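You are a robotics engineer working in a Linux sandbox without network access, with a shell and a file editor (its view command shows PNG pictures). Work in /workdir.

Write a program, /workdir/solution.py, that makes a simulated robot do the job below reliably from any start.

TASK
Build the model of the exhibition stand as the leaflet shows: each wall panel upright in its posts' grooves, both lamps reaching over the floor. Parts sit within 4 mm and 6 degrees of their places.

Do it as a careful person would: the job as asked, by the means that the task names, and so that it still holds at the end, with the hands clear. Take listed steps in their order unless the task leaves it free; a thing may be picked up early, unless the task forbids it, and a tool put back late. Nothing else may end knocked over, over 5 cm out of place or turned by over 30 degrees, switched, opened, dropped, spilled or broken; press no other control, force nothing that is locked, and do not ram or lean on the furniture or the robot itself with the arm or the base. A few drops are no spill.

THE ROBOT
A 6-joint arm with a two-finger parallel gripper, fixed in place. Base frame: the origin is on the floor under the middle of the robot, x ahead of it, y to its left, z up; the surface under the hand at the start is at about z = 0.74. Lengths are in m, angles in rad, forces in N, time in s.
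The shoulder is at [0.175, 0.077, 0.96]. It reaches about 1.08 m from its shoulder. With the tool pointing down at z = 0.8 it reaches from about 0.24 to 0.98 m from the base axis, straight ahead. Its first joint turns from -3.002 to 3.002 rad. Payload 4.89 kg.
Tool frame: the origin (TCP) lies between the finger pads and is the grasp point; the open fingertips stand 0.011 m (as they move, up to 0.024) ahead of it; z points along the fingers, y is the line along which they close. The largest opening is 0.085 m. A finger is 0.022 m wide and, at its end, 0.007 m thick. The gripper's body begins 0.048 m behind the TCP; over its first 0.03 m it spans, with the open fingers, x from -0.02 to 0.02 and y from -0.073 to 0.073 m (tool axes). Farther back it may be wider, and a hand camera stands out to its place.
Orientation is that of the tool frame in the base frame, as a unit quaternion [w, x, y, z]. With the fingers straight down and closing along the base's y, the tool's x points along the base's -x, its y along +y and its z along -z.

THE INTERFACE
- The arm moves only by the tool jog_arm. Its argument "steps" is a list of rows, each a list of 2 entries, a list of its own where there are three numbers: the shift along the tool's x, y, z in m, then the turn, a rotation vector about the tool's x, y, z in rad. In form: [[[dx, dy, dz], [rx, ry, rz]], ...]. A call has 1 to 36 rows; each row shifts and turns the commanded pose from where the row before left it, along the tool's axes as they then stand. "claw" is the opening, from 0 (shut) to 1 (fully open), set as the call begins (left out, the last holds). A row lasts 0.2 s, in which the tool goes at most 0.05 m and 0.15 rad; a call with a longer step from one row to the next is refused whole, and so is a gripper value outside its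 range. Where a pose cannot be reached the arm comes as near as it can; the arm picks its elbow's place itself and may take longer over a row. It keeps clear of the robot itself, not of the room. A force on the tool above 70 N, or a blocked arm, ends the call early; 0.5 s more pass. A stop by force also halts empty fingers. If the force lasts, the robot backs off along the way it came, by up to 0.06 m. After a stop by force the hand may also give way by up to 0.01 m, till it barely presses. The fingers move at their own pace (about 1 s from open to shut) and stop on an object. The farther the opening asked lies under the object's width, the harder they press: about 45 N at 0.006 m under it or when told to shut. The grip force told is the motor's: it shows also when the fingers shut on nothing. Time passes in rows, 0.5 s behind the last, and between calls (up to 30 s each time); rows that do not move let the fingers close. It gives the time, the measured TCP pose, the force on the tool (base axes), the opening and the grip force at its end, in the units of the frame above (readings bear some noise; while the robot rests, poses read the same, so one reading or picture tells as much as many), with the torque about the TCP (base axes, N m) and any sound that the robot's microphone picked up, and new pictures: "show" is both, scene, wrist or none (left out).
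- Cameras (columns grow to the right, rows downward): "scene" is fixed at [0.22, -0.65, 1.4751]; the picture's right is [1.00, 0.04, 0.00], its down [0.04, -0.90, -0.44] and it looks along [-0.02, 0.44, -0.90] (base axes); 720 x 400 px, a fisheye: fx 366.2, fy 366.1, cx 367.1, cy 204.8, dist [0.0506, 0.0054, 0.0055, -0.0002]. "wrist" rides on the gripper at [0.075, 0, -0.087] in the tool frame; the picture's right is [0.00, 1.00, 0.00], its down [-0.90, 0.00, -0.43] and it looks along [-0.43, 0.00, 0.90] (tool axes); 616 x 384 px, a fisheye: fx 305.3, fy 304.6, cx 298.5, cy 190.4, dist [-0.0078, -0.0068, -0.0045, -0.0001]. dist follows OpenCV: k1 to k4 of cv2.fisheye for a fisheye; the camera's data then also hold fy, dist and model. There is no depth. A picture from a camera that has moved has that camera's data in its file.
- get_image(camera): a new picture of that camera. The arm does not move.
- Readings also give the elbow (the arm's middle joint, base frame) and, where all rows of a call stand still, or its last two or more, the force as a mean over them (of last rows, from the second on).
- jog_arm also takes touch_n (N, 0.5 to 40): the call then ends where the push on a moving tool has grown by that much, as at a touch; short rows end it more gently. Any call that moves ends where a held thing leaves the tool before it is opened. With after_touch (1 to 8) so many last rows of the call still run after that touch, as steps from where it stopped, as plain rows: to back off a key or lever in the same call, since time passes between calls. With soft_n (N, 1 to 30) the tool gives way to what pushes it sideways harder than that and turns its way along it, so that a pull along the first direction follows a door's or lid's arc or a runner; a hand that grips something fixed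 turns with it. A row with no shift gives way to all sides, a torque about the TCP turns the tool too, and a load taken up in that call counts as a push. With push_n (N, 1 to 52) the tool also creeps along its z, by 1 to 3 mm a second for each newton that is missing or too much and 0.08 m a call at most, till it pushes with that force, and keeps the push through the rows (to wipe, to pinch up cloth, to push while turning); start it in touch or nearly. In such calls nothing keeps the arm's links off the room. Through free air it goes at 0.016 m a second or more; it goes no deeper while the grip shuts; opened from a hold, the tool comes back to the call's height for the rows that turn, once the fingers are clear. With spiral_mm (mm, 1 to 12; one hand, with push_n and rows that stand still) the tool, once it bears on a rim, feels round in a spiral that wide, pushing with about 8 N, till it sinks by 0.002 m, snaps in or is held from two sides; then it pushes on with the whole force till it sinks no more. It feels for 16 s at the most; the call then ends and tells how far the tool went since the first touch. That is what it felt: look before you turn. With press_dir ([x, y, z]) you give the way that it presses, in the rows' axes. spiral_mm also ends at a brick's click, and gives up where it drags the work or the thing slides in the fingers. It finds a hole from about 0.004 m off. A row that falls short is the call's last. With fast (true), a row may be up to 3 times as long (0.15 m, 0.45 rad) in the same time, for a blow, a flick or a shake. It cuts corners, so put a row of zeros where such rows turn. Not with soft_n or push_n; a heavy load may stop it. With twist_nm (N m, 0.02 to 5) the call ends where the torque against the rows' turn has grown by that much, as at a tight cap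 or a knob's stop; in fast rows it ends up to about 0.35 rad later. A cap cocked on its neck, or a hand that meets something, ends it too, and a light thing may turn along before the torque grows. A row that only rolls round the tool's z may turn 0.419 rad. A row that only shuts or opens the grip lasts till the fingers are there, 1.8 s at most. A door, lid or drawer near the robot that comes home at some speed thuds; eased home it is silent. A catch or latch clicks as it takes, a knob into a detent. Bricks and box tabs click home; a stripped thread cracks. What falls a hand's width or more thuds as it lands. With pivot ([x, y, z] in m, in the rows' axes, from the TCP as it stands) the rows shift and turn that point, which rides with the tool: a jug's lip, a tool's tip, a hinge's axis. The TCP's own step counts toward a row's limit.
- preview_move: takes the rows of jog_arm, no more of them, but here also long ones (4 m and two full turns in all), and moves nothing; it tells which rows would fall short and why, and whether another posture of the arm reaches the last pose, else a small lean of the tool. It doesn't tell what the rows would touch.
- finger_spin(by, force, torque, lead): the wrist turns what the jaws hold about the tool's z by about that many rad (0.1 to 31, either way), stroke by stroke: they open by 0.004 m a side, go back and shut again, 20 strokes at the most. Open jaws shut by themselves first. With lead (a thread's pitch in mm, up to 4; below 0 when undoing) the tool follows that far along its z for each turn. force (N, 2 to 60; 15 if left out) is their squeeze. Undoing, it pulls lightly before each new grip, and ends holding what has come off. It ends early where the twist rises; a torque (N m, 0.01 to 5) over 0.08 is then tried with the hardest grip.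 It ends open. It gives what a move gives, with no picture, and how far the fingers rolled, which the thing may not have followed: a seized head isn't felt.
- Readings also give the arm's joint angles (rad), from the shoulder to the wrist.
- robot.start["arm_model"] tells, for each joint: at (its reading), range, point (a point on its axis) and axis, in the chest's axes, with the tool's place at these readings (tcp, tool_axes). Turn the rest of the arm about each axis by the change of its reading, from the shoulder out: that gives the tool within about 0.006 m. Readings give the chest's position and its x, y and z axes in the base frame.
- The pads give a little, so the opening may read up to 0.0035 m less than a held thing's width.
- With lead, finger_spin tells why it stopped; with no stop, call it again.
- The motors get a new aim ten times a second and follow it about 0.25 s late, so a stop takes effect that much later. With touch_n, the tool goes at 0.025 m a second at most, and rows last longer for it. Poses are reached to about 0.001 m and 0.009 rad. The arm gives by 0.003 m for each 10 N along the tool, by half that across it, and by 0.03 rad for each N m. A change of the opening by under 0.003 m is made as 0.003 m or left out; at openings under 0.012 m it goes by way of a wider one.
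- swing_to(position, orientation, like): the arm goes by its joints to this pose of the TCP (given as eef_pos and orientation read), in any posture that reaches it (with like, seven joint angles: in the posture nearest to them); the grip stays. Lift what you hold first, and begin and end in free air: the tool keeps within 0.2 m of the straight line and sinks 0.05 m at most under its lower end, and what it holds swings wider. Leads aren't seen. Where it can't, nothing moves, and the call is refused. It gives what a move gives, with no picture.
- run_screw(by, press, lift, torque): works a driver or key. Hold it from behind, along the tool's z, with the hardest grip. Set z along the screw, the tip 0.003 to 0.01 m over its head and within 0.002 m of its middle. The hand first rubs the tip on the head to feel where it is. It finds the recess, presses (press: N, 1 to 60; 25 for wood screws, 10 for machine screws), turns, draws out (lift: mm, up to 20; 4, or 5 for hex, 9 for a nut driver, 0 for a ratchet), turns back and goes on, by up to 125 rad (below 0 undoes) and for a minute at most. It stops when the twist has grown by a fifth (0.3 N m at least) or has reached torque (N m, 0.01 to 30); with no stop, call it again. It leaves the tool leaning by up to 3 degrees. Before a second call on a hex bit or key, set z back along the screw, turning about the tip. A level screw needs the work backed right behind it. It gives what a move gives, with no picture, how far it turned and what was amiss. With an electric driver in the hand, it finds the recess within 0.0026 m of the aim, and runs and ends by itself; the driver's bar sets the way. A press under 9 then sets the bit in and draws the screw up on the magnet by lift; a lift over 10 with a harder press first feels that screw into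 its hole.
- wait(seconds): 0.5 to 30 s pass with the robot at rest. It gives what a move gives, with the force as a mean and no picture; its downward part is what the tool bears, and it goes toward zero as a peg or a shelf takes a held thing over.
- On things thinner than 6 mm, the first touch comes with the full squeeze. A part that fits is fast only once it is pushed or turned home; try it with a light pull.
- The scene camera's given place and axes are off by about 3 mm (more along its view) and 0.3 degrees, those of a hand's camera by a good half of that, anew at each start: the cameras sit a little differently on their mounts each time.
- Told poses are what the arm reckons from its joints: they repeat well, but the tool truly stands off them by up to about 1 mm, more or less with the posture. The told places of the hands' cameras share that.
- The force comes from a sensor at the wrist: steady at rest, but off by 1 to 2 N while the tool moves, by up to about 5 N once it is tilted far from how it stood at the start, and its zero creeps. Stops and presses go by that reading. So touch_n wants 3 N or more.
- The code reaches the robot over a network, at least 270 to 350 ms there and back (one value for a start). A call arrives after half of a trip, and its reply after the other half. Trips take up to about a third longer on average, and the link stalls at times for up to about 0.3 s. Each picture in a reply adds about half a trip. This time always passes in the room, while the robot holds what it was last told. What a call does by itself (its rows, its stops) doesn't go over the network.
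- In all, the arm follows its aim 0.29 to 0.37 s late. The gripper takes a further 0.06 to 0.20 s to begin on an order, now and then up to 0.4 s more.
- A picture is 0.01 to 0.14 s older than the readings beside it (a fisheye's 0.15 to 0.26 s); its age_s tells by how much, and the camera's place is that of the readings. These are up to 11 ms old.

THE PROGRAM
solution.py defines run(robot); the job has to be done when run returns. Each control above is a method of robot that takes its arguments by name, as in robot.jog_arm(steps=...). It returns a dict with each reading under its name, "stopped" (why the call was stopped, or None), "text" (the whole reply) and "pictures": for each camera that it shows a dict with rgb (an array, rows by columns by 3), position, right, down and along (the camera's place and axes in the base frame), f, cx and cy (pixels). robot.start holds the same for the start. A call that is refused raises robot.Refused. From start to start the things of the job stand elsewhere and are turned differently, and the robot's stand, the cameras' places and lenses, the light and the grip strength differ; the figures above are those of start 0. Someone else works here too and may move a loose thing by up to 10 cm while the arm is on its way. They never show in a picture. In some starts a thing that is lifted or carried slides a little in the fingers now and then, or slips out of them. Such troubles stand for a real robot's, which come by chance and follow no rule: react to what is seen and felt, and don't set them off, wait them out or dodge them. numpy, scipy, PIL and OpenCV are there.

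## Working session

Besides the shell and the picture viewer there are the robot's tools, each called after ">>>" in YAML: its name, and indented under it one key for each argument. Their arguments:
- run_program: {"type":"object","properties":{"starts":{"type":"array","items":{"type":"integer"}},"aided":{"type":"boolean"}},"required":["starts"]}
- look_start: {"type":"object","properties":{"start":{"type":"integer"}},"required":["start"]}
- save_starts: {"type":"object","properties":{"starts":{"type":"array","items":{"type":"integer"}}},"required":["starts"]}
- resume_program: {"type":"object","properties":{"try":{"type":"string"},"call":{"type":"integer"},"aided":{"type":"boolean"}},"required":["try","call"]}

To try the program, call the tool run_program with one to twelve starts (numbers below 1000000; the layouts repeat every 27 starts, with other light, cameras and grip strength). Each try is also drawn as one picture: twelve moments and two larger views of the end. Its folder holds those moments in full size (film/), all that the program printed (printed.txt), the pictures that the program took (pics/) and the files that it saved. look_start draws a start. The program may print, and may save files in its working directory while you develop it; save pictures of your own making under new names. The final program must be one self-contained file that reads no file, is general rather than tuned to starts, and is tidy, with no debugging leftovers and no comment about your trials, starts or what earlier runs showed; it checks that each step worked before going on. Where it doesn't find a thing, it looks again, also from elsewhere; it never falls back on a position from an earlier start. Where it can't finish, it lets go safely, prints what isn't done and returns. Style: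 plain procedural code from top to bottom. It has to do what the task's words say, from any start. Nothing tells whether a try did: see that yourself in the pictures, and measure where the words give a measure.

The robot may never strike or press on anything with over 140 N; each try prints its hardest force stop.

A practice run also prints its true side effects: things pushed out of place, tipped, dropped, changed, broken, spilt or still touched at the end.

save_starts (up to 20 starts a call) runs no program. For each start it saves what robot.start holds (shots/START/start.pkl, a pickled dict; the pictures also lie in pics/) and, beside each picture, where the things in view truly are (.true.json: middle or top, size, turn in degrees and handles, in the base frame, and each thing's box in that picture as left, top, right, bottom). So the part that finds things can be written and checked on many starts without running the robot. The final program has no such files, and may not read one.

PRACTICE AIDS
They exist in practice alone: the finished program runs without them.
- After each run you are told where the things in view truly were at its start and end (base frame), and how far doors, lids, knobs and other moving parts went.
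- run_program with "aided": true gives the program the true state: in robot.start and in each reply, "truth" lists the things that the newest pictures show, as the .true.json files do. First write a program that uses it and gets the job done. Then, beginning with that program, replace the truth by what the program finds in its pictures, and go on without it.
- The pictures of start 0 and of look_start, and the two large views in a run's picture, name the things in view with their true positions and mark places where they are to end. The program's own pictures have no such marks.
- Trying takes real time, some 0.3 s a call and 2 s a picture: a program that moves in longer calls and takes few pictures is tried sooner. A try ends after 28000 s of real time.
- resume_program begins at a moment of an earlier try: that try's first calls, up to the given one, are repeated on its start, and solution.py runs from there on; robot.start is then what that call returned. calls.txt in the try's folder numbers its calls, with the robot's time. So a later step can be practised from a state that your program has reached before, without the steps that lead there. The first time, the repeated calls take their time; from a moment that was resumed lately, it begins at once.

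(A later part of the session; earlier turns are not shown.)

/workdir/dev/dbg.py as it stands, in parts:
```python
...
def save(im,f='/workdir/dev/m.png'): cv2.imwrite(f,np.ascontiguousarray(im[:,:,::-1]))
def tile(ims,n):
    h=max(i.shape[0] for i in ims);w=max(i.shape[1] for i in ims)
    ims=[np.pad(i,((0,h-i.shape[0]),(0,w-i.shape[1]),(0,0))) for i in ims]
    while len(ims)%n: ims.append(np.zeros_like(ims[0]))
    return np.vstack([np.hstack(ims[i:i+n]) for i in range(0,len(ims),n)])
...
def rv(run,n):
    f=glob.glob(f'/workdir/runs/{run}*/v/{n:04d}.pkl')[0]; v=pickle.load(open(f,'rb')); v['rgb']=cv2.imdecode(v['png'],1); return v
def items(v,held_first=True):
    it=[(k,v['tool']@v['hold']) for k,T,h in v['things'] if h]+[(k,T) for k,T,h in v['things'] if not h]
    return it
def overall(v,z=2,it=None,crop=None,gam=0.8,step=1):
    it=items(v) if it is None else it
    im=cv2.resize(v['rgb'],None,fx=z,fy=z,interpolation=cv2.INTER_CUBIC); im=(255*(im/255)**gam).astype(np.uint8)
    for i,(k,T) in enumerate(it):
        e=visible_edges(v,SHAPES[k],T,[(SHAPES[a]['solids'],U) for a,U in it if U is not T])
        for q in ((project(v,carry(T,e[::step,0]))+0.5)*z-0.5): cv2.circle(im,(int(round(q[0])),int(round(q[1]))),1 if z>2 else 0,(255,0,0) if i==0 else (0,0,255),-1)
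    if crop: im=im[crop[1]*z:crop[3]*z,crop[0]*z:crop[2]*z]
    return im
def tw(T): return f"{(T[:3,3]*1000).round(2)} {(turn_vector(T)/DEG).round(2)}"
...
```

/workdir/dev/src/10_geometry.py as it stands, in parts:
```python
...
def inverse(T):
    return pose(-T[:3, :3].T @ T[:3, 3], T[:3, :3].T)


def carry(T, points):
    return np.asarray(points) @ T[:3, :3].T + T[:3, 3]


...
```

>>> run_program:
  starts: [1,0,10]
  aided: true

```text
start 1: the program ran to its end; ended at 1406 s after 481 calls; force stops 0; side effects: none; picture: runs/019_start1/film.png
truly, at the start (base frame, m): model floor middle [0.504, 0.555, 0.754], turned -45.0 degrees; grooved post middle [0.668, 0.414, 0.821], turned -45.0 degrees; grooved post middle [0.704, 0.378, 0.821], turned -45.0 degrees; grooved post middle [0.704, 0.449, 0.821], turned -45.0 degrees; grooved post middle [0.739, 0.414, 0.821], turned -45.0 degrees; grooved post middle [0.739, 0.484, 0.821], turned -45.0 degrees; grooved post middle [0.774, 0.449, 0.821], turned -45.0 degrees; white wall panel middle [0.206, 0.73, 0.804], turned -45.0 degrees; orange wall panel middle [0.249, 0.772, 0.804], turned -45.0 degrees; teal wall panel middle [0.291, 0.815, 0.804], turned -45.0 degrees; purple wall panel middle [0.331, 0.854, 0.804], turned -45.0 degrees; model counter middle [0.588, 0.319, 0.766], turned 40.0 degrees; model plinth middle [0.77, 0.335, 0.765], turned 94.0 degrees; model tower middle [0.582, 0.241, 0.778], turned -53.0 degrees; model table middle [0.808, 0.202, 0.769], turned 108.0 degrees; fascia beam middle [0.373, 0.462, 0.751], turned -51.0 degrees
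truly, at the end (base frame, m): model floor middle [0.504, 0.555, 0.754], turned -45.0 degrees; grooved post middle [0.602, 0.587, 0.823], turned 45.0 degrees; grooved post middle [0.536, 0.392, 0.823], turned 45.0 degrees; grooved post middle [0.667, 0.522, 0.823], turned -45.0 degrees; grooved post middle [0.473, 0.718, 0.823], turned -45.0 degrees; grooved post middle [0.537, 0.653, 0.823], turned -45.0 degrees; white wall panel middle [0.206, 0.73, 0.804], turned -45.0 degrees; orange wall panel middle [0.634, 0.555, 0.828], turned 135.0 degrees; teal wall panel middle [0.505, 0.685, 0.828], turned -46.0 degrees; purple wall panel middle [0.407, 0.653, 0.828], turned -135.0 degrees; model counter middle [0.521, 0.474, 0.788], turned -45.0 degrees; model plinth middle [0.466, 0.643, 0.787], turned 45.0 degrees; model tower middle [0.589, 0.519, 0.8], turned 134.0 degrees; model table middle [0.448, 0.562, 0.791], turned 63.0 degrees; fascia beam middle [0.439, 0.49, 0.9], turned 135.0 degrees; model lamp middle [0.527, 0.642, 0.9], turned -45.0 degrees
403]   took 2.7 [ 0.36 -0.    0.27] [-0.   -0.13 -0.  ]
[406]   hold 0.94 [-0.47  0.33  0.49] [0.02 0.12 0.04]
[406]   floor True 0.93 [ 0.   -0.63 -0.24] [ 0.03  0.01 -0.  ]
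[406]   seat [ 0.06  0.1  -0.  ] [0. 0. 0.]
[414]   steer 7 [-0.73  0.96 -0.63] [ 0.01 -0.07 -0.17]
[416]   hold 0.9 [-0.01 -0.01  0.49] [0.02 0.23 0.02]
[419]   POKE purple panel True [ 0.99  0.38 -1.06] [ 0.02 -0.3  -0.19] [-1.0, -1.1, 4.6]
[421]   floor True 0.8 [-0.05  0.48  0.32] [-0.01 -0.   -0.04]
[421]   judge purple panel 0.1 [ 0.3   0.57 -0.48] [ 0.09 -0.01 -0.1 ]
[421] ===== lamp 939 s
[422]   plan (2.6, '[-0.   -4.36 33.27] [-119.27  119.27   15.7 ]', 0.04)
[423]   judge lamp 0.63 [-0.44  0.77  0.21] [-0.3   0.14  0.23]
[427]   took 22.5 [-0.   -0.62  1.16] [-0.24  0.   -0.  ]
[430]   hold 0.69 [ 0.1   0.37 -0.5 ] [ 0.08 -0.01 -0.03]
[430]   floor True 0.85 [-0.52  0.02 -0.13] [-0.02  0.01  0.04]
[430]   seat [-0.13 -0.25 -0.  ] [0. 0. 0.]
[438]   steer 7 [-0.66 -0.84  0.38] [-0.27  0.63  0.1 ]
[439]   POKE lamp True [-0.68 -1.5  -0.1 ] [-0.06  0.54  0.09] [0.2, 0.5, 2.6]
[441]   floor True 0.85 [-0.01 -0.36 -0.07] [0.01 0.01 0.13]
[441]   judge lamp 0.56 [-0.18  0.8  -0.74] [-0.31  0.18  0.19]
[441] ===== lamp 979 s
[442]   plan (8.8, '[ 0.    2.58 28.62] [ 122.05 -122.05   10.68]', 0.036)
[443]   judge lamp 0.59 [ 0.07 -0.14  0.4 ] [-0.47  0.3   0.13]
[447]   took 22.5 [0.   0.56 0.89] [ 0.18 -0.   -0.  ]
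[450]   hold 0.72 [-0.49  0.15  0.6 ] [-0.06 -0.75  0.03]
[450]   floor True 0.89 [ 0.09 -0.17  0.11] [-0.    0.02 -0.07]
[450]   seat [-0.19  0.43 -0.  ] [0. 0. 0.]
[457]   steer 6 [ 0.17 -0.45 -0.23] [0.58 0.2  0.03]
[458]   POKE lamp True [ 0.05  0.02 -0.73] [0.68 0.15 0.03] [-0.2, 0.2, 4.9]
[460]   floor True 0.92 [ 0.16  0.26 -0.07] [0.01 0.02 0.13]
[460]   judge lamp 0.58 [-0.4   0.39 -1.84] [-0.13  0.19 -0.55]
[460] ===== beam 1019 s
[461]   plan (1.3, '[60.   -0.   32.16] [-180.    0.    0.]', 0.028)
[462]   judge beam 0.65 [ 0.33 -0.19  0.48] [0.09 0.47 0.02]
[466]   took 10.1 [-1.12  0.    1.6 ] [0.   0.06 0.  ]
[469]   hold 0.73 [-0.17  0.26 -0.95] [0.01 0.07 0.  ]
[469]   floor True 0.88 [ 0.25 -0.44  0.43] [ 0.01  0.02 -0.04]
[469]   seat [-0.07  0.22  0.  ] [0. 0. 0.]
[477]   steer 7 [-0.59  0.17 -0.13] [-0.06 -0.14 -0.02]
[478]   POKE beam True [-0.97  0.13  0.27] [-0.13  0.32 -0.02] [-0.7, 0.7, -0.4]
[480]   floor True 0.89 [-0.01  0.31 -0.34] [ 0.03 -0.03  0.01]
[480]   judge beam 0.71 [-0.33 -0.01 -0.77] [-0.05  0.65 -0.14]












[481] done 1053

start 0: the program ran to its end; ended at 1964 s after 563 calls; force stops 0; side effects: sm orange is still touched; picture: runs/019_start0/film.png
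truly, at the start (base frame, m): model floor middle [0.42, -0.409, 0.754], turned -149.0 degrees; grooved post middle [0.237, -0.562, 0.821], turned -135.0 degrees; grooved post middle [0.202, -0.597, 0.821], turned -135.0 degrees; grooved post middle [0.272, -0.597, 0.821], turned -135.0 degrees; grooved post middle [0.237, -0.633, 0.821], turned -135.0 degrees; grooved post middle [0.308, -0.633, 0.821], turned -135.0 degrees; grooved post middle [0.272, -0.668, 0.821], turned -135.0 degrees; white wall panel middle [0.553, -0.1, 0.804], turned -135.0 degrees; orange wall panel middle [0.595, -0.143, 0.804], turned -135.0 degrees; teal wall panel middle [0.638, -0.185, 0.804], turned -135.0 degrees; purple wall panel middle [0.678, -0.225, 0.804], turned -135.0 degrees; model counter middle [0.052, -0.652, 0.766], turned 25.0 degrees; model plinth middle [0.391, -0.717, 0.765], turned 29.0 degrees; model tower middle [0.181, -0.492, 0.778], turned 121.0 degrees; model table middle [0.216, -0.75, 0.769], turned 48.0 degrees; fascia beam middle [0.231, -0.306, 0.751], turned -131.0 degrees
truly, at the end (base frame, m): model floor middle [0.42, -0.409, 0.754], turned -149.0 degrees; grooved post middle [0.237, -0.562, 0.821], turned -135.0 degrees; grooved post middle [0.202, -0.597, 0.821], turned -135.0 degrees; grooved post middle [0.272, -0.597, 0.821], turned -135.0 degrees; grooved post middle [0.237, -0.633, 0.821], turned -135.0 degrees; grooved post middle [0.586, -0.416, 0.823], turned -149.0 degrees; grooved post middle [0.272, -0.668, 0.821], turned -135.0 degrees; white wall panel middle [0.489, -0.537, 0.76], turned 35.0 degrees; orange wall panel middle [0.384, -0.538, 0.934], turned 30.0 degrees; model counter middle [0.337, -0.407, 0.788], turned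 31.0 degrees; model plinth middle [0.515, -0.392, 0.787], turned -149.0 degrees; model tower middle [0.365, -0.483, 0.8], turned -149.0 degrees; model table middle [0.44, -0.355, 0.791], turned 175.0 degrees; fascia beam middle [0.231, -0.306, 0.751], turned -131.0 degrees; model lamp middle [0.445, -0.78, 0.751], turned -54.0 degrees; model lamp middle [0.026, -0.777, 0.751], turned -76.0 degrees
8]   floor True 0.86 [ 0.15  0.08 -0.04] [ 0.01  0.01 -0.03]
[468]   seat [0. 0. 0.] [0. 0. 0.]
[476]   steer 7 [ 0.61 -0.11 -0.81] [ 0.01 -0.01 -0.1 ]
[478]   hold 0.64 [-0.14  0.    0.18] [ 0.02  0.07 -0.02]
[480]   POKE orange panel False [-0.27 -0.14 42.03] [-0.11 -0.16 -0.08] [-0.1, -0.1, -0.6]
[483]   hold 0.61 [-0.07 -0.04  0.17] [-0.06  0.05  0.02]
[483]   floor True 0.93 [ 0.03 -0.19  0.2 ] [ 0.01  0.   -0.01]
[483]   seat [0. 0. 0.] [0. 0. 0.]
[487]   steer 3 [0.27 0.18 0.36] [-0.04 -0.13 -0.09]
[489]   hold 0.65 [-0.1   0.03  0.15] [ 0.02  0.04 -0.01]
[491]   POKE orange panel False [ 0.2  -0.44 41.52] [-0.16 -0.25 -0.07] [0.3, 0.2, -0.2]
[494]   hold 0.6 [ 1.24  0.02 -0.45] [-0.01 -0.68 -0.04]
[494]   floor True 0.87 [-0.06  0.24 -0.19] [-0.01 -0.   -0.02]
[494]   seat [0. 0. 0.] [0. 0. 0.]
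[501]   steer 6 [0.29 0.03 0.45] [ 0.06 -0.1  -0.03]
[503]   hold 0.64 [-0.42  0.02  0.16] [ 0.02  0.26 -0.01]
[505]   POKE orange panel False [ 0.33 -0.61 41.72] [ 0.07 -0.35 -0.02] [-0.6, -0.1, -0.3]
[508]   hold 0.63 [-0.7   0.04  0.27] [-0.01  0.46 -0.06]
[508]   floor True 0.92 [-0.19 -0.36 -0.05] [-0.01  0.    0.04]
[508]   seat [0. 0. 0.] [0. 0. 0.]
[516]   steer 7 [ 1.29  0.01 -0.62] [-0.1  -0.16  0.01]
[518]   hold 0.63 [-0.09  0.    0.13] [ 0.01  0.03 -0.02]
[520]   POKE orange panel False [ 0.16 -1.44 41.45] [-0.12 -0.3   0.03] [-0.1, -0.2, -0.8]
[523]   hold 0.62 [0.1  0.   0.07] [-0.01  0.11  0.02]
[523]   floor True 0.88 [0.11 0.29 0.22] [-0.    0.01 -0.02]
[523]   seat [0. 0. 0.] [0. 0. 0.]
[531]   steer 7 [ 0.91 -0.96 -0.03] [0.13 0.11 0.01]
[533]   hold 0.67 [ 1.39  0.02 -1.05] [ 0.03 -0.85 -0.04]
[535]   POKE orange panel False [-1.35 -4.15 42.3 ] [0.18 0.96 0.05] [0.5, -0.1, -0.5]
[538]   hold 0.66 [-0.05  0.05  0.24] [-0.04  0.12 -0.09]
[538]   floor True 0.86 [-0.36 -0.1  -0.51] [-0.    0.02  0.03]
[538]   seat [0. 0. 0.] [0. 0. 0.]
[546]   steer 7 [-1.23 -0.25 -0.24] [ 0.17  0.09 -0.14]
[548]   hold 0.68 [-0.13 -0.03  0.37] [0.03 0.08 0.03]
[550]   POKE orange panel False [-0.11 -1.4  42.  ] [ 0.04 -0.07 -0.28] [-0.2, -0.6, -0.4]
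[553]   hold 0.66 [-0.94 -0.04  0.09] [0.03 0.74 0.02]
[553]   floor True 0.9 [0.09 0.38 0.63] [ 0.03 -0.01  0.13]
[553]   seat [0. 0. 0.] [0. 0. 0.]
[557]   steer 3 [-0.35  0.07  1.18] [-0.12 -0.15  0.05]
[559]   hold 0.59 [-0.29  0.04  0.7 ] [-0.04  0.14 -0.01]
[561]   POKE orange panel False [-2.2  -0.73 40.92] [-0.19 -0.4   0.06] [0.0, -0.3, -0.5]
[562]   TROUBLE in build_in the orange panel does not go in

start 10: the program ran to its end; ended at 1199 s after 407 calls; force stops 0; side effects: none; picture: runs/019_start10/film.png
truly, at the start (base frame, m): model floor middle [0.515, 0.424, 0.754], turned -38.0 degrees; grooved post middle [0.703, 0.237, 0.821], turned -45.0 degrees; grooved post middle [0.739, 0.202, 0.821], turned -45.0 degrees; grooved post middle [0.739, 0.273, 0.821], turned -45.0 degrees; grooved post middle [0.774, 0.237, 0.821], turned -45.0 degrees; grooved post middle [0.774, 0.308, 0.821], turned -45.0 degrees; grooved post middle [0.81, 0.273, 0.821], turned -45.0 degrees; white wall panel middle [0.242, 0.553, 0.804], turned -45.0 degrees; orange wall panel middle [0.284, 0.595, 0.804], turned -45.0 degrees; teal wall panel middle [0.326, 0.638, 0.804], turned -45.0 degrees; purple wall panel middle [0.366, 0.678, 0.804], turned -45.0 degrees; model counter middle [0.712, 0.093, 0.766], turned 141.0 degrees; model plinth middle [0.679, 0.542, 0.765], turned 141.0 degrees; model tower middle [0.779, 0.421, 0.778], turned -175.0 degrees; model table middle [0.879, 0.133, 0.769], turned -1.0 degrees; fascia beam middle [0.342, 0.325, 0.751], turned -41.0 degrees
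truly, at the end (base frame, m): model floor middle [0.515, 0.424, 0.754], turned -38.0 degrees; grooved post middle [0.462, 0.582, 0.823], turned 52.0 degrees; grooved post middle [0.349, 0.436, 0.823], turned 52.0 degrees; grooved post middle [0.534, 0.525, 0.823], turned -38.0 degrees; grooved post middle [0.568, 0.267, 0.823], turned -38.0 degrees; grooved post middle [0.68, 0.413, 0.823], turned -38.0 degrees; grooved post middle [0.607, 0.469, 0.823], turned -38.0 degrees; white wall panel middle [0.242, 0.553, 0.804], turned -45.0 degrees; orange wall panel middle [0.644, 0.441, 0.828], turned -38.0 degrees; teal wall panel middle [0.326, 0.638, 0.804], turned -45.0 degrees; purple wall panel middle [0.405, 0.508, 0.828], turned 52.0 degrees; model counter middle [0.543, 0.346, 0.788], turned 142.0 degrees; model plinth middle [0.465, 0.507, 0.787], turned -128.0 degrees; model tower middle [0.603, 0.4, 0.8], turned -128.0 degrees; model table middle [0.457, 0.424, 0.791], turned -72.0 degrees; fascia beam middle [0.458, 0.351, 0.9], turned -38.0 degrees
  took 2.8 [-0.52  0.    1.35] [0.   0.03 0.  ]
[343]   hold 0.93 [-1.47  0.3   0.55] [-0.01  3.76  0.07]
[343]   floor True 0.92 [ 0.21 -0.33 -0.36] [-0.02 -0.02 -0.01]
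[343]   seat [-0.06  0.16  0.  ] [0. 0. 0.]
[351]   steer 7 [-0.48  0.74 -0.37] [ 0.27  0.13 -0.2 ]
[353]   hold 0.93 [-0.3  -0.02  0.26] [ 0.05 -0.21  0.03]
[356]   POKE purple panel True [-0.54  0.42  0.45] [ 0.12 -0.29 -0.24] [0.3, 2.6, 7.3]
[358]   floor True 0.85 [0.18 0.28 0.16] [ 0.07  0.04 -0.01]
[358]   judge purple panel 0.46 [-0.59  0.03 -0.48] [-0.17  0.01 -0.21]
[358] ===== lamp 813 s
[359]   plan (2.0, '[-0.   -0.   33.84] [-127.28  127.28    0.  ]', 0.04)
[360]   judge lamp 0.61 [ 0.17  0.15 -0.41] [-0.09 -0.11  0.62]
[364]   took 22.3 [-0.   -0.32  0.51] [ 0.07 -0.    0.  ]
[367]   hold 0.7 [ 0.03  0.24 -0.16] [-0.01 -0.11 -0.03]
[367]   floor True 0.87 [-0.51 -0.11  0.13] [-0.01 -0.08 -0.02]
[367]   seat [ 0.08 -0.22 -0.  ] [0. 0. 0.]
[373]   steer 5 [-0.32 -0.3  -0.73] [-0.5  -0.63  0.13]
[374]   POKE lamp True [-0.02 -0.05 -0.53] [-0.24 -0.63  0.13] [-0.4, 1.9, 5.7]
[376]   floor True 0.82 [ 0.25 -0.49 -0.12] [0.   0.04 0.03]
[376]   judge lamp 0.5 [-0.32  0.16 -0.42] [-0.06  0.09  0.16]
[376] ===== lamp 850 s
[377]   plan (2.0, '[-0.   -0.   33.84] [-127.28  127.28    0.  ]', 0.04)
[378]   judge lamp 0.38 [-0.49  0.02 -0.74] [ 0.23  0.19 -0.06]
[382]   took 22.3 [-0.   -1.39 -0.14] [ 0.06 -0.    0.  ]
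[385]   hold 0.73 [-0.88  0.2   1.15] [ 0.02 -0.23  0.04]
[385]   floor True 0.9 [-0.12  0.17  0.14] [0.03 0.04 0.07]
[385]   seat [ 0.03 -0.14  0.  ] [0. 0. 0.]
[387]   steer 1 [ 0.21  0.06 -0.43] [-0.03  0.09 -0.24]
[388]   POKE lamp True [ 0.04  0.64 -1.43] [ 0.17 -0.02 -0.24] [-0.5, 1.8, 4.6]
[390]   floor True 0.89 [-0.03 -0.02  0.03] [-0.02 -0.02 -0.05]
[390]   judge lamp 0.52 [ 0.   -0.19 -0.4 ] [-0.32  0.19 -0.29]
[390] ===== beam 880 s
[391]   plan (1.0, '[-60.     0.    32.16] [  0. 180.   0.]', 0.028)
[392]   judge beam 0.6 [ 0.39  0.11 -0.96] [-0.37 -0.62 -0.04]
[396]   took 9.9 [-0.    0.   -1.25] [0.   0.13 0.  ]
[399]   hold 0.83 [ 0.09  0.29 -0.4 ] [0.01 0.1  0.13]
[399]   floor True 0.87 [-0.02  0.21  0.4 ] [-0.01  0.    0.05]
[399]   seat [ 0.03 -0.07 -0.  ] [0. 0. 0.]
[403]   steer 3 [ 0.33 -0.16  0.8 ] [-0.06  0.06  0.12]
[404]   POKE beam True [ 1.07 -0.82 -1.23] [-0.24 -0.48  0.12] [-0.4, 1.1, 2.6]
[406]   floor True 0.93 [ 0.17 -0.13 -0.08] [ 0.07 -0.02 -0.08]
[406]   judge beam 0.67 [ 0.61 -0.11 -1.45] [-0.1  -0.68 -0.08]












[407] done 907
```

```bash
cd /workdir/runs; for r in 019_start1 019_start10 019_start0; do echo "#### $r"; grep -E "=====|TROUBLE|POKE|STOPPED|SOUND|best|judge|plan|calibrate|nearby" $r/printed.txt | cut -c1-130 | awk '{printf "%s\n",$0}' | head -120 > /tmp/$r.txt; wc -l /tmp/$r.txt; done; cat /tmp/019_start1.txt
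```

```text
#### 019_start1
120 /tmp/019_start1.txt
#### 019_start10
120 /tmp/019_start10.txt
#### 019_start0
120 /tmp/019_start0.txt
[2]   best floor 0.77 [503.4 551.8 738.5] yaw -45.3 tilt [-0.   0.1]
[10]   best floor 0.58 [506.  552.2 739.1] yaw -45.4 tilt [-0.1  0. ]
[18]   calibrate 15 [504.3 555.4 739.9] yaw -45.4 tilt [ 0. -0.] [ 1.5   1.57 -0.28] [0.01 0.18 0.08]
[18]   best leaflet 0.6 [542.3 713.1 740.6] yaw -46.8 tilt [ 0.1 -0.1]
[18]   best post rack 0.56 [721.3 431.5 739.5] yaw -45.1 tilt [0. 0.]
[18]   best panel rack 0.22 [254.3 792.6 740. ] yaw -135.0 tilt [ 0.2 -0.1]
[18]   nearby 0.39 [268.8 791.6 740.7] yaw -45.0 tilt [ 0.1 -0.1]
[18]   best beam 0.52 [373.4 463.  739.1] yaw -50.6 tilt [0. 0.]
[18]   best counter 0.61 [588.4 319.5 739.8] yaw -140.5 tilt [-0. -0.]
[18]   best tower 0.57 [581.8 241.  738.8] yaw -143.7 tilt [-0.  -0.1]
[18]   best table 0.54 [808.9 201.4 739.3] yaw 90.9 tilt [-0. -0.]
[18]   best plinth 0.5 [771.2 335.  738.4] yaw -177.2 tilt [-0. -0.]
[18]   best lamp 0.5 [880.7 464.5 739.1] yaw -38.4 tilt [ 0. -0.]
[18]   best lamp 0.45 [788.1 536.1 739.2] yaw -154.0 tilt [-0. -0.]
[18] ===== plinth 103 s
[19]   plan (0.1, '[ 0.    0.   43.87] [127.28 127.28  -0.  ]', 0.04)
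[20]   judge plinth 0.57 [ 0.36 -0.63  0.88] [0.13 0.54 1.67]
[36]   POKE plinth True [-0.41  0.4   0.01] [0.08 0.49 0.04] [-1.0, 0.4, 0.3]
[38]   judge plinth 0.39 [-0.3   0.75  0.39] [ 0.33 -0.04 -0.69]
[38] ===== tower 146 s
[39]   plan (0.3, '[-0.    0.   67.51] [  0. 180.   0.]', 0.046)
[41]   judge tower 0.49 [0.28 0.67 0.64] [-0.01  0.25  0.23]
[58]   POKE tower False [-1.16 -0.05  5.11] [0.37 0.3  0.23] [-0.2, 0.6, -0.3]
[70]   POKE tower False [ 0.35 -0.01  3.63] [ 0.04 -0.18  0.2 ] [-0.4, 0.7, -1.0]
[76]   POKE tower True [ 0.51 -0.22 -1.53] [ 0.   -0.14 -0.24] [-0.3, 1.5, 3.6]
[78]   judge tower 0.57 [ 0.21 -0.24 -0.82] [-0.08  0.21 -0.44]
[78] ===== table 214 s
[79]   plan (0.2, '[-0.    0.   58.95] [  0. 180.   0.]', 0.052)
[80]   judge table 0.55 [1.06 0.55 0.67] [ 0.17 -0.08 -0.34]
[96]   POKE table True [-0.67 -0.18 -0.78] [-0.    0.55  0.18] [-0.2, 0.8, 0.4]
[98]   judge table 0.58 [ 0.11 -0.11 -0.81] [-0.17 -0.05 -3.85]
[98] ===== counter 240 s
[99]   plan (0.2, '[ 0.   -0.   58.47] [-180.    0.    0.]', 0.046)
[100]   judge counter 0.68 [ 0.2  -0.36  0.21] [-0.12 -0.15  0.06]
[114]   POKE counter False [-0.35  0.21  4.7 ] [-0.13  0.    0.25] [0.2, 0.5, -0.1]
[123]   POKE counter True [-0.24  0.14 -0.79] [-0.1  -0.4   0.18] [-1.1, 0.8, 3.3]
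[125]   judge counter 0.53 [-0.01  0.36 -0.42] [0.3  0.18 0.18]
[125] ===== post 280 s
[126]   plan (1.8, '[ -0.   -0.  145.1] [-127.28  127.28    0.  ]', 0.033)
[127]   judge post 0.57 [-0.2   0.08 -0.26] [-0.11  0.01  0.25]
[139]   POKE post True [-0.33  0.17 -0.45] [ 0.23 -0.06  0.12] [-1.2, 0.3, 5.4]
[141]   judge post 0.52 [ 0.16 -0.05 -0.11] [-0.04 -0.11 -1.37]
[141] ===== post 316 s
[142]   plan (0.0, '[ -0.   -0.  145.1] [-127.28  127.28    0.  ]', 0.033)
[143]   judge post 0.6 [ 0.07  0.68 -0.14] [ 0.15 -0.07 -0.1 ]
[157]   POKE post True [ 0.22 -0.03 -0.05] [-0.31 -0.54  0.23] [-0.9, 0.1, 4.8]
[159]   judge post 0.53 [ 0.07 -1.62  0.58] [-0.44 -0.09 -0.97]
[159] ===== post 351 s
[160]   plan (1.8, '[ -0.   -0.  145.1] [-127.28  127.28    0.  ]', 0.033)
[161]   judge post 0.57 [-0.68 -1.08  0.27] [-0.4   0.21  0.19]
[179]   POKE post True [ 0.17 -1.04 -0.36] [-0.43  0.02  0.07] [-0.8, 0.0, 5.2]
[181]   judge post 0.51 [ 0.06 -0.61  0.05] [-0.2  -0.13  1.15]
[181] ===== post 395 s
[182]   plan (0.1, '[ -0.    0.  145.1] [  0. 180.   0.]', 0.033)
[183]   judge post 0.56 [ 0.58  0.34 -0.29] [0.08 0.   0.13]
[199]   POKE post False [-1.47  0.76 21.82] [ 0.03 -0.41 -0.12] [-0.5, 1.1, -0.7]
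[211]   POKE post True [ 0.19 -0.13 -0.26] [-0.23 -0.09  0.24] [-0.7, 0.9, 5.6]
[213]   judge post 0.6 [-1.47  0.25  1.05] [ 0.09  0.41 -0.38]
[213] ===== post 448 s
[214]   plan (0.1, '[ -0.   -0.  145.1] [-127.28  127.28    0.  ]', 0.033)
[215]   judge post 0.64 [ 0.87 -0.19 -0.  ] [-0.07 -0.38 -0.6 ]
[229]   POKE post True [-0.8  -0.65 -0.9 ] [-0.7   0.6   0.18] [-1.5, 0.6, 4.1]
[231]   judge post 0.57 [ 0.85 -0.44 -0.35] [-0.34 -0.41 -0.24]
[231] ===== post 484 s
[232]   plan (0.1, '[ -0.    0.  145.1] [  0. 180.   0.]', 0.033)
[233]   judge post 0.59 [ 0.81  0.92 -0.22] [ 0.29 -0.13  0.18]
[250]   POKE post True [-0.46 -0.17 -1.61] [-0.02  0.27  0.25] [-0.8, 0.6, 2.6]
[252]   judge post 0.58 [-0.49 -0.96 -0.46] [-0.44  0.3  -0.01]
[252] ===== teal panel 525 s
[253]   plan (0.6, '[  0.    -0.   106.07] [-180.    0.    0.]', 0.021)
[254]   judge teal panel 0.36 [-0.68  0.39 -0.28] [0.21 0.03 0.2 ]
[268]   POKE teal panel True [-0.93  0.54 -0.22] [0.19 0.04 0.13] [-1.1, 1.1, 2.9]
[270]   judge teal panel 0.32 [-0.22  0.57 -0.09] [ 0.05 -0.   -0.23]
[270] ===== white panel 569 s
[271]   plan (0.3, '[  0.    -0.   106.07] [-180.    0.    0.]', 0.021)
[272]   judge white panel 0.0 [-0.37  6.34  0.21] [ 2.31 -0.   -2.14]
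[275]   best white panel 0 
[283]   best white panel 0.18 [1004.8  -99.3  740. ] yaw 132.6 tilt [0. 0.]
[283]   TROUBLE in build_in the white panel is not to be seen
[283] ===== white panel 599 s
[284]   plan (0.3, '[  0.    -0.   106.07] [-180.    0.    0.]', 0.021)
[285]   judge white panel 0.0 [-0.3   6.46 -0.05] [ 2.23 -0.04 -2.76]
[288]   best white panel 0 
[289]   judge white panel 0.03 [-0.86  0.22 -0.72] [-1.01 -0.12 -2.6 ]
[292]   best white panel 0 
[300]   best white panel 0.17 [1005.1  -99.3  740.2] yaw 132.4 tilt [ 0. -0.]
[300]   TROUBLE in build_in the white panel is not to be seen
[300] ===== white panel 640 s
[301]   plan (0.3, '[  0.    -0.   106.07] [-180.    0.    0.]', 0.021)
[302]   judge white panel 0.0 [-0.48  6.52  0.11] [ 2.33 -0.02 -2.55]
[305]   best white panel 0 
[313]   best white panel 0.2 [995.  -87.4 738.6] yaw 133.7 tilt [0. 0.]
[313]   TROUBLE in build_in the white panel is not to be seen
[313] ===== orange panel 672 s
[314]   plan (0.3, '[  0.    -0.   106.07] [-180.    0.    0.]', 0.021)
[315]   judge orange panel 0.31 [-1.31 -0.55  1.29] [-0.64  0.15  0.89]
[318]   best orange panel 0 
[326]   best orange panel 0 
[327]   judge orange panel 0.14 [-1.03  1.37  1.04] [ 0.78  0.03 -0.69]
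[330]   best orange panel 0 
[338]   best orange panel 0 
[338]   TROUBLE in build_in the orange panel was not where it had been
[338] ===== orange panel 731 s
[339]   plan (0.3, '[  0.    -0.   106.07] [-180.    0.    0.]', 0.021)
[340]   judge orange panel 0.08 [-1.84  4.16  0.43] [ 2.02 -0.09 -2.14]
[343]   best orange panel 0 
[351]   best orange panel 0 
[352]   judge orange panel 0.21 [-1.24  1.45  1.14] [ 0.63  0.04 -0.4 ]
[372]   POKE orange panel True [-0.18 -1.1   0.08] [-0.04 -0.02  0.29] [-3.3, 0.1, 5.3]
[374]   judge orange panel 0.29 [ 0.84 -0.06 -0.41] [ 0.2   0.02 -0.08]
[374] ===== purple panel 826 s
[375]   plan (0.6, '[ 35.18  -0.   106.06] [-179.83    0.      7.85]', 0.021)
[377]   judge purple panel 0.17 [ 0.55  0.7  -1.02] [ 0.42 -0.11  0.19]
[380]   best purple panel 0 
[381]   judge purple panel 0.17 [ 0.13  0.44 -0.84] [ 0.23 -0.1   0.16]
[384]   best purple panel 0 
[384]   TROUBLE in build_in the purple panel was not where it had been
[384] ===== purple panel 848 s
[385]   plan (0.6, '[ 35.18  -0.   106.06] [-179.83    0.      7.85]', 0.021)
[386]   judge purple panel 0.13 [ 0.29  0.22 -1.19] [ 0.17 -0.15  0.25]
```

View /workdir/runs/019_start1/film.png

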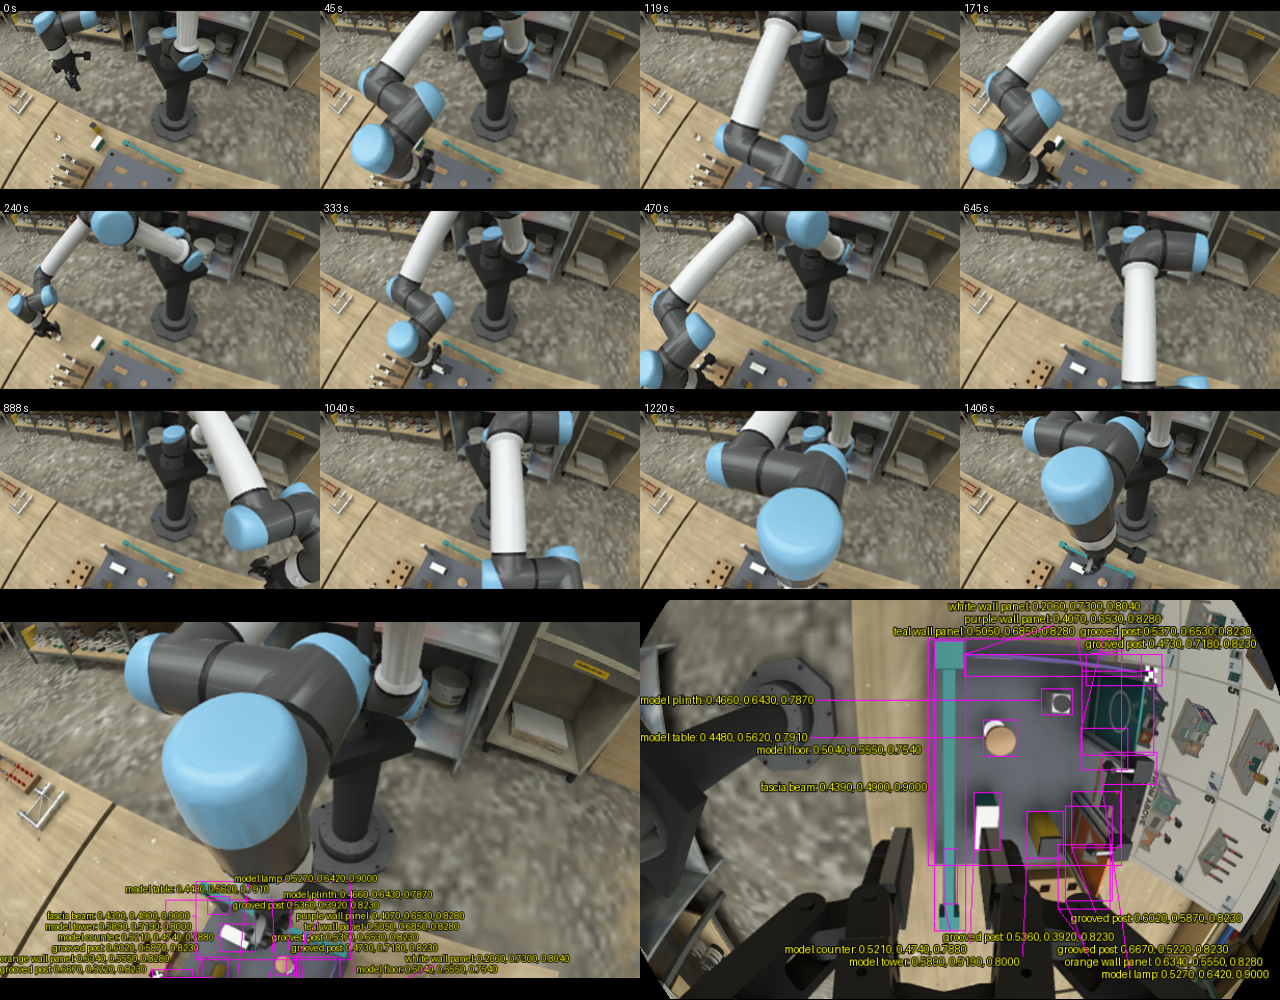

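```bash
cd /workdir/runs; grep -E "=====|TROUBLE|POKE|STOPPED|SOUND|best|judge|calibrate|nearby" 019_start0/printed.txt | cut -c1-110 | head -90; echo; grep -E "===== .*panel|TROUBLE|POKE .*(False|panel)|STOPPED|SOUND|best .*(panel|rack)|judge .*panel|calibrate|nearby" 019_start10/printed.txt | cut -c1-110 | head -50
```

```text
[2]   best floor 0.74 [ 420.4 -409.7  738.7] yaw -148.9 tilt [ 0.1 -0. ]
[10]   best floor 0.75 [ 420.8 -410.   738.7] yaw -148.9 tilt [0.1 0. ]
[16]   TROUBLE in way_to there is no clear way
[16]   calibrate 14 [ 420.7 -409.1  740.2] yaw -148.8 tilt [-0. -0.] [-0.39 -0.21 -1.24] [-0.01  0.12  0.01]
[16]   best leaflet 0.64 [ 581.8 -536.   742. ] yaw -128.6 tilt [ 0. -0.]
[16]   best post rack 0.57 [ 255.5 -615.7  739.5] yaw 45.2 tilt [ 0. -0.]
[16]   best panel rack 0.4 [ 615.7 -162.6  740.1] yaw -135.0 tilt [-0.1  0. ]
[16]   nearby 0.42 [ 615.7 -162.4  740. ] yaw -134.9 tilt [-0.1 -0. ]
[16]   best beam 0.59 [ 232.1 -306.5  738.9] yaw 49.4 tilt [ 0. -0.]
[16]   best counter 0.66 [  52.1 -653.2  739.8] yaw 25.1 tilt [-0.  0.]
[16]   best tower 0.65 [ 181.8 -492.5  739.5] yaw -149.2 tilt [0. 0.]
[16]   best table 0.62 [ 216.9 -751.4  740.5] yaw -0.1 tilt [-0.1  0. ]
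[16]   best plinth 0.54 [ 391.8 -717.7  739.6] yaw 118.5 tilt [-0.  0.]
[16]   best lamp 0.5 [  41.2 -774.9  739.4] yaw -75.7 tilt [0. 0.]
[16]   best lamp 0.43 [ 458.1 -772.   739.5] yaw -55.0 tilt [-0.  0.]
[16] ===== plinth 100 s
[18]   judge plinth 0.44 [1.07 0.7  0.22] [ 0.24 -0.29  0.15]
[31]   POKE plinth True [-0.07 -0.01  0.05] [-0.25 -0.4   0.02] [0.8, 0.0, 0.3]
[33]   judge plinth 0.34 [-0.92 -0.31  0.65] [-0.14  0.42  0.32]
[33] ===== tower 143 s
[35]   judge tower 0.72 [ 0.34 -0.28  0.24] [-0.12  0.25  0.2 ]
[46]   POKE tower True [ 0.27 -0.06 -0.41] [ 0.39  0.54 -0.02] [0.2, -0.1, 0.2]
[48]   judge tower 0.6 [-0.07 -0.19  0.22] [ 0.05 -0.27  0.04]
[48] ===== table 172 s
[50]   judge table 0.01 [-2.18  0.6  -0.11] [-0.   0.  -0.1]
[53]   best table 0.63 [ 151.5 -832.1  740.3] yaw 174.7 tilt [0. 0.]
[53]   TROUBLE in build_in the table was not where it had been
[53] ===== table 187 s
[55]   judge table 0.54 [0.41 0.17 0.05] [-0.12 -0.04 -0.58]
[66]   POKE table True [ 0.14 -0.3  -0.6 ] [ 0.09  0.1  -0.15] [0.7, -0.2, 0.0]
[68]   judge table 0.6 [ 0.07  0.09 -0.88] [ 0.09 -0.11  0.65]
[68] ===== counter 215 s
[70]   judge counter 0.73 [-0.38 -0.02 -0.46] [ 0.09  0.14 -0.16]
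[84]   POKE counter True [-0.74 -0.03 -0.78] [ 0.01 -0.18 -0.1 ] [0.4, 0.7, 0.6]
[86]   judge counter 0.55 [-0.53  0.05 -0.72] [ 0.37  0.64 -0.11]
[86] ===== post 240 s
[88]   judge post 0.51 [-0.28  0.96  0.24] [0.38 0.24 0.23]
[101]   POKE post True [-0.03  0.13 -0.03] [-0.15  0.57  0.02] [-0.4, 0.4, 5.9]
[103]   judge post 0.55 [-0.45  0.94 -0.17] [ 0.26  0.24 -0.33]
[103] ===== post 278 s
[105]   judge post 0.14 [-0.53  0.7  -0.21] [-0.07 -0.04  0.19]
[108]   best post 0.06 [ 421.5 -552.5  741.4] yaw -108.0 tilt [-0. -0.]
[109]   judge post 0.06 [ 0.29  0.69 -0.15] [ 0.05 -0.26 -1.12]
[112]   best post 0.07 [ 422.  -552.   741.5] yaw -21.9 tilt [-0.  0.]
[112]   TROUBLE in build_in the post was not where it had been
[112] ===== post 306 s
[114]   judge post 0.03 [-0.24  0.66  0.15] [-0.06 -0.16 -0.8 ]
[117]   best post 0.06 [ 374.8 -718.8  743.5] yaw 74.6 tilt [0. 0.]
[118]   judge post 0.11 [-0.63 -0.1  -0.11] [-0.3  -0.06 -0.13]
[121]   best post 0.07 [ 422.8 -551.8  740.7] yaw -117.1 tilt [ 0. -0.]
[121]   TROUBLE in build_in the post was not where it had been
[121] ===== post 334 s
[123]   judge post 0.11 [-0.66  0.37  0.02] [ 0.07 -0.1   0.49]
[126]   best post 0.06 [ 423.  -552.   741.5] yaw -114.1 tilt [-0. -0.]
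[127]   judge post 0.06 [-0.4   1.   -0.04] [ 0.13 -0.12  0.51]
[130]   best post 0.07 [ 425.6 -707.4  739.6] yaw -58.8 tilt [-0. -0.]
[130]   TROUBLE in build_in the post was not where it had been
[130] ===== post 370 s
[132]   judge post 0.09 [-0.81  0.28  0.23] [-0.16  0.03 -0.2 ]
[135]   best post 0.05 [ 375.  -719.8  742.5] yaw 159.1 tilt [0. 0.]
[136]   judge post 0.09 [-0.19  0.73  0.25] [ 0.03 -0.22  0.84]
[139]   best post 0.07 [ 421.7 -552.4  740.8] yaw -107.2 tilt [-0. -0.]
[139]   TROUBLE in build_in the post was not where it had been
[139] ===== post 402 s
[141]   judge post 0.16 [-0.67  0.42  0.31] [ 0.   -0.04  0.83]
[144]   best post 0.06 [ 423.  -551.7  741.2] yaw -22.5 tilt [ 0. -0.]
[145]   judge post 0.12 [-0.52  0.43  0.22] [-0.1  -0.04  0.45]
[148]   best post 0.07 [ 422.2 -552.9  740.6] yaw -109.6 tilt [ 0. -0.]
[148]   TROUBLE in build_in the post was not where it had been
[148] ===== post 431 s
[150]   judge post 0.07 [-0.41  0.7  -0.09] [-0.02 -0.12 -0.78]
[153]   best post 0.07 [ 422.6 -552.5  740.8] yaw -109.0 tilt [-0. -0.]
[154]   judge post 0.12 [-0.45  0.98  0.18] [ 0.21 -0.12  0.95]
[157]   best post 0.06 [ 421.9 -552.5  740.3] yaw -22.6 tilt [0. 0.]
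[157]   TROUBLE in build_in the post was not where it had been
[157] ===== post 459 s
[159]   judge post 0.11 [-0.38  0.11  0.27] [-0.13 -0.1   0.67]
[162]   best post 0.06 [ 375.1 -721.2  743.1] yaw 63.7 tilt [0. 0.]
[163]   judge post 0.07 [-1.24 -0.46  0.17] [-0.32  0.15 -0.22]
[166]   best post 0.06 [ 422.3 -552.4  741.1] yaw -112.3 tilt [-0.  0.]
[166]   TROUBLE in build_in the post was not where it had been
[166] ===== post 488 s
[168]   judge post 0.22 [-0.81  0.51  0.22] [-0.08 -0.02  0.91]
[171]   best post 0.07 [ 425.3 -704.5  738.6] yaw -58.2 tilt [-0. -0.]
[172]   judge post 0.05 [-0.39  0.68  0.27] [-0.06 -0.12 -1.19]
[175]   best post 0.06 [ 422.4 -553.2  740.3] yaw -18.1 tilt [0. 0.]
[175]   TROUBLE in build_in the post was not where it had been
[175] ===== post 516 s
[177]   judge post 0.06 [-0.16  0.31  0.08] [-0.14 -0.24 -0.72]
[180]   best post 0.07 [ 422.  -552.1  741.6] yaw -113.1 tilt [0. 0.]

[18]   calibrate 15 [515.5 424.5 740.7] yaw -37.8 tilt [ 0. -0.] [ 1.94  0.83 -0.43] [-0.17  0.09 -0.09]
[18]   best post rack 0.61 [757.4 254.4 740.1] yaw -45.1 tilt [0. 0.]
[18]   best panel rack 0.39 [304.7 615.1 740.7] yaw -45.0 tilt [0.1 0. ]
[18]   nearby 0.41 [304.6 615.  740.8] yaw -45.0 tilt [0.2 0.1]
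[51]   POKE plinth False [-0.62 -0.04  4.89] [0.45 0.5  0.01] [0.4, 1.1, 1.5]
[89]   POKE table False [ 0.29 -0.32  4.32] [-0.07 -0.67  0.2 ] [-0.3, 1.0, -0.4]
[158]   POKE post False [-0.44 -0.61 21.18] [ 0.   -0.85  0.05] [-0.5, 1.5, 0.8]
[235] ===== orange panel 510 s
[237]   judge orange panel 0.2 [-1.75 -2.32 -0.21] [-1.74 -0.07  1.78]
[240]   best orange panel 0 
[240]   TROUBLE in build_in the orange panel was not where it had been
[240] ===== orange panel 523 s
[242]   judge orange panel 0.45 [ 1.01 -1.23  2.58] [-0.57 -0.28 -0.13]
[262]   POKE orange panel True [0.39 0.11 0.45] [0.08 0.26 0.03] [-0.8, 1.2, 0.6]
[264]   judge orange panel 0.44 [ 0.43  0.19 -0.08] [-0.19  0.01  0.05]
[264] ===== white panel 576 s
[266]   judge white panel 0.0 [-1.17  1.19  0.01] [ 0.44 -0.09 -0.67]
[269]   best white panel 0 
[270]   judge white panel 0.0 [0.85 1.7  0.04] [ 0.58  0.02 -0.93]
[273]   best white panel 0 
[281]   best white panel 0.23 [1039.5 -149.6  741.3] yaw 134.9 tilt [-0. -0.]
[281]   TROUBLE in build_in the white panel was not where it had been
[281] ===== white panel 618 s
[283]   judge white panel 0.0 [-0.32  2.73  0.07] [ 1.13 -0.04 -0.72]
[286]   best white panel 0 
[287]   judge white panel 0.0 [-1.04 -0.64 -0.8 ] [-0.89 -0.14 -2.16]
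[290]   best white panel 0 
[290]   TROUBLE in build_in the white panel was not where it had been
[290] ===== white panel 642 s
[292]   judge white panel 0.0 [-0.89 -2.7  -0.66] [-1.48 -0.11 -0.59]
[295]   best white panel 0 
[296]   judge white panel 0.0 [-0.39 -1.75  0.06] [-1.05 -0.   -0.57]
[299]   best white panel 0 
[307]   best white panel 0.19 [888.  522.2 740.5] yaw -28.2 tilt [ 0. -0.]
[307]   TROUBLE in build_in the white panel was not where it had been
[307] ===== teal panel 682 s
[309]   judge teal panel 0.0 [-0.76  5.78  0.36] [ 2.42 -0.03 -2.99]
[312]   best teal panel 0.01 [201.9 490.9 740.2] yaw -45.6 tilt [-0.  0.]
[313]   judge teal panel 0.0 [-0.96  4.88  0.47] [ 2.1  -0.03 -2.53]
[316]   best teal panel 0.02 [202.  490.1 739.5] yaw -46.2 tilt [ 0. -0.]
[316]   TROUBLE in build_in the teal panel was not where it had been
[316] ===== teal panel 706 s
[318]   judge teal panel 0.0 [-0.91  6.1   0.22] [ 2.6  -0.03 -2.31]
[321]   best teal panel 0.02 [204.1 487.9 740.4] yaw -44.5 tilt [ 0. -0.]
[322]   judge teal panel 0.0 [-1.16  1.73  0.22] [ 0.45 -0.05 -1.94]
[325]   best teal panel 0.02 [202.8 488.8 740.1] yaw -45.4 tilt [-0. -0.]
[325]   TROUBLE in build_in the teal panel was not where it had been
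[325] ===== teal panel 730 s
[327]   judge teal panel 0.0 [-0.46  4.87  1.18] [ 2.17  0.09 -2.2 ]
[330]   best teal panel 0.01 [201.8 490.1 740.5] yaw -45.5 tilt [ 0. -0.]
```

```bash
cd /workdir/dev; cat > t23.py <<'EOF'
from dbg import *
L=[('019_start0',88),('019_start0',105),('019_start0',114),('019_start1',272),('019_start1',315),('019_start1',377),('019_start10',237),('019_start10',266),('019_start10',309)]
ims=[]
for r,n in L:
    v=rv(r,n); it=[(k,T) for k,T in items(v) if k=='post' or 'panel' in k]
    ims.append(overall(v,2,it=it,crop=(130,0,470,260),gam=1))
save(tile(ims,3))
for r,n in (('019_start1',272),('019_start10',237)):
    v=rv(r,n); R=[T for k,T in items(v) if k=='panel rack'][0]
    for k,T in items(v):
        if k.endswith('panel'): print(r,k,tw(inverse(R)@T))
    for t in v['truth']:
        if 'panel' in t['name']: print(t['name'],(carry(inverse(R),t['centre'])*1e3).round(1),t['yaw'],t['tilt'])
EOF
python3 t23.py
```

```text
019_start1 white panel [ -0.2  -91.22   3.42] [-1.    0.05 -0.18]
019_start1 orange panel [ -0.51 -29.64   1.13] [-1.26  0.04 -0.82]
019_start1 teal panel [242.04  91.77  28.32] [ 0.04 -0.18 -0.27]
019_start1 purple panel [-0.78 90.12  4.33] [ 1.79 -0.08 -0.19]
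white wall panel [ -1.  -88.   63.3] -45.0 2
orange wall panel [ -0.3 -27.9  63.3] -45.0 2
teal wall panel [241.5  92.3  88.1] -45.0 0
purple wall panel [-0.3 88.1 63.3] -45.0 2
019_start10 white panel [ -0.77 -88.61   2.77] [ 0.31 -0.1   0.15]
019_start10 orange panel [ -0.   -27.92   3.41] [ 0.48 -0.    0.31]
019_start10 teal panel [-0.01 32.    2.76] [ 0.27 -0.03 -0.41]
019_start10 purple panel [ 0.11 90.51  4.69] [ 1.9  -0.14 -0.1 ]
white wall panel [ -0.4 -88.2  63. ] -45.0 2
orange wall panel [ -0.5 -28.8  63.1] -45.0 2
teal wall panel [-1.2 31.3 63.3] -45.0 2
purple wall panel [-1.2 87.8 63.5] -45.0 2
```

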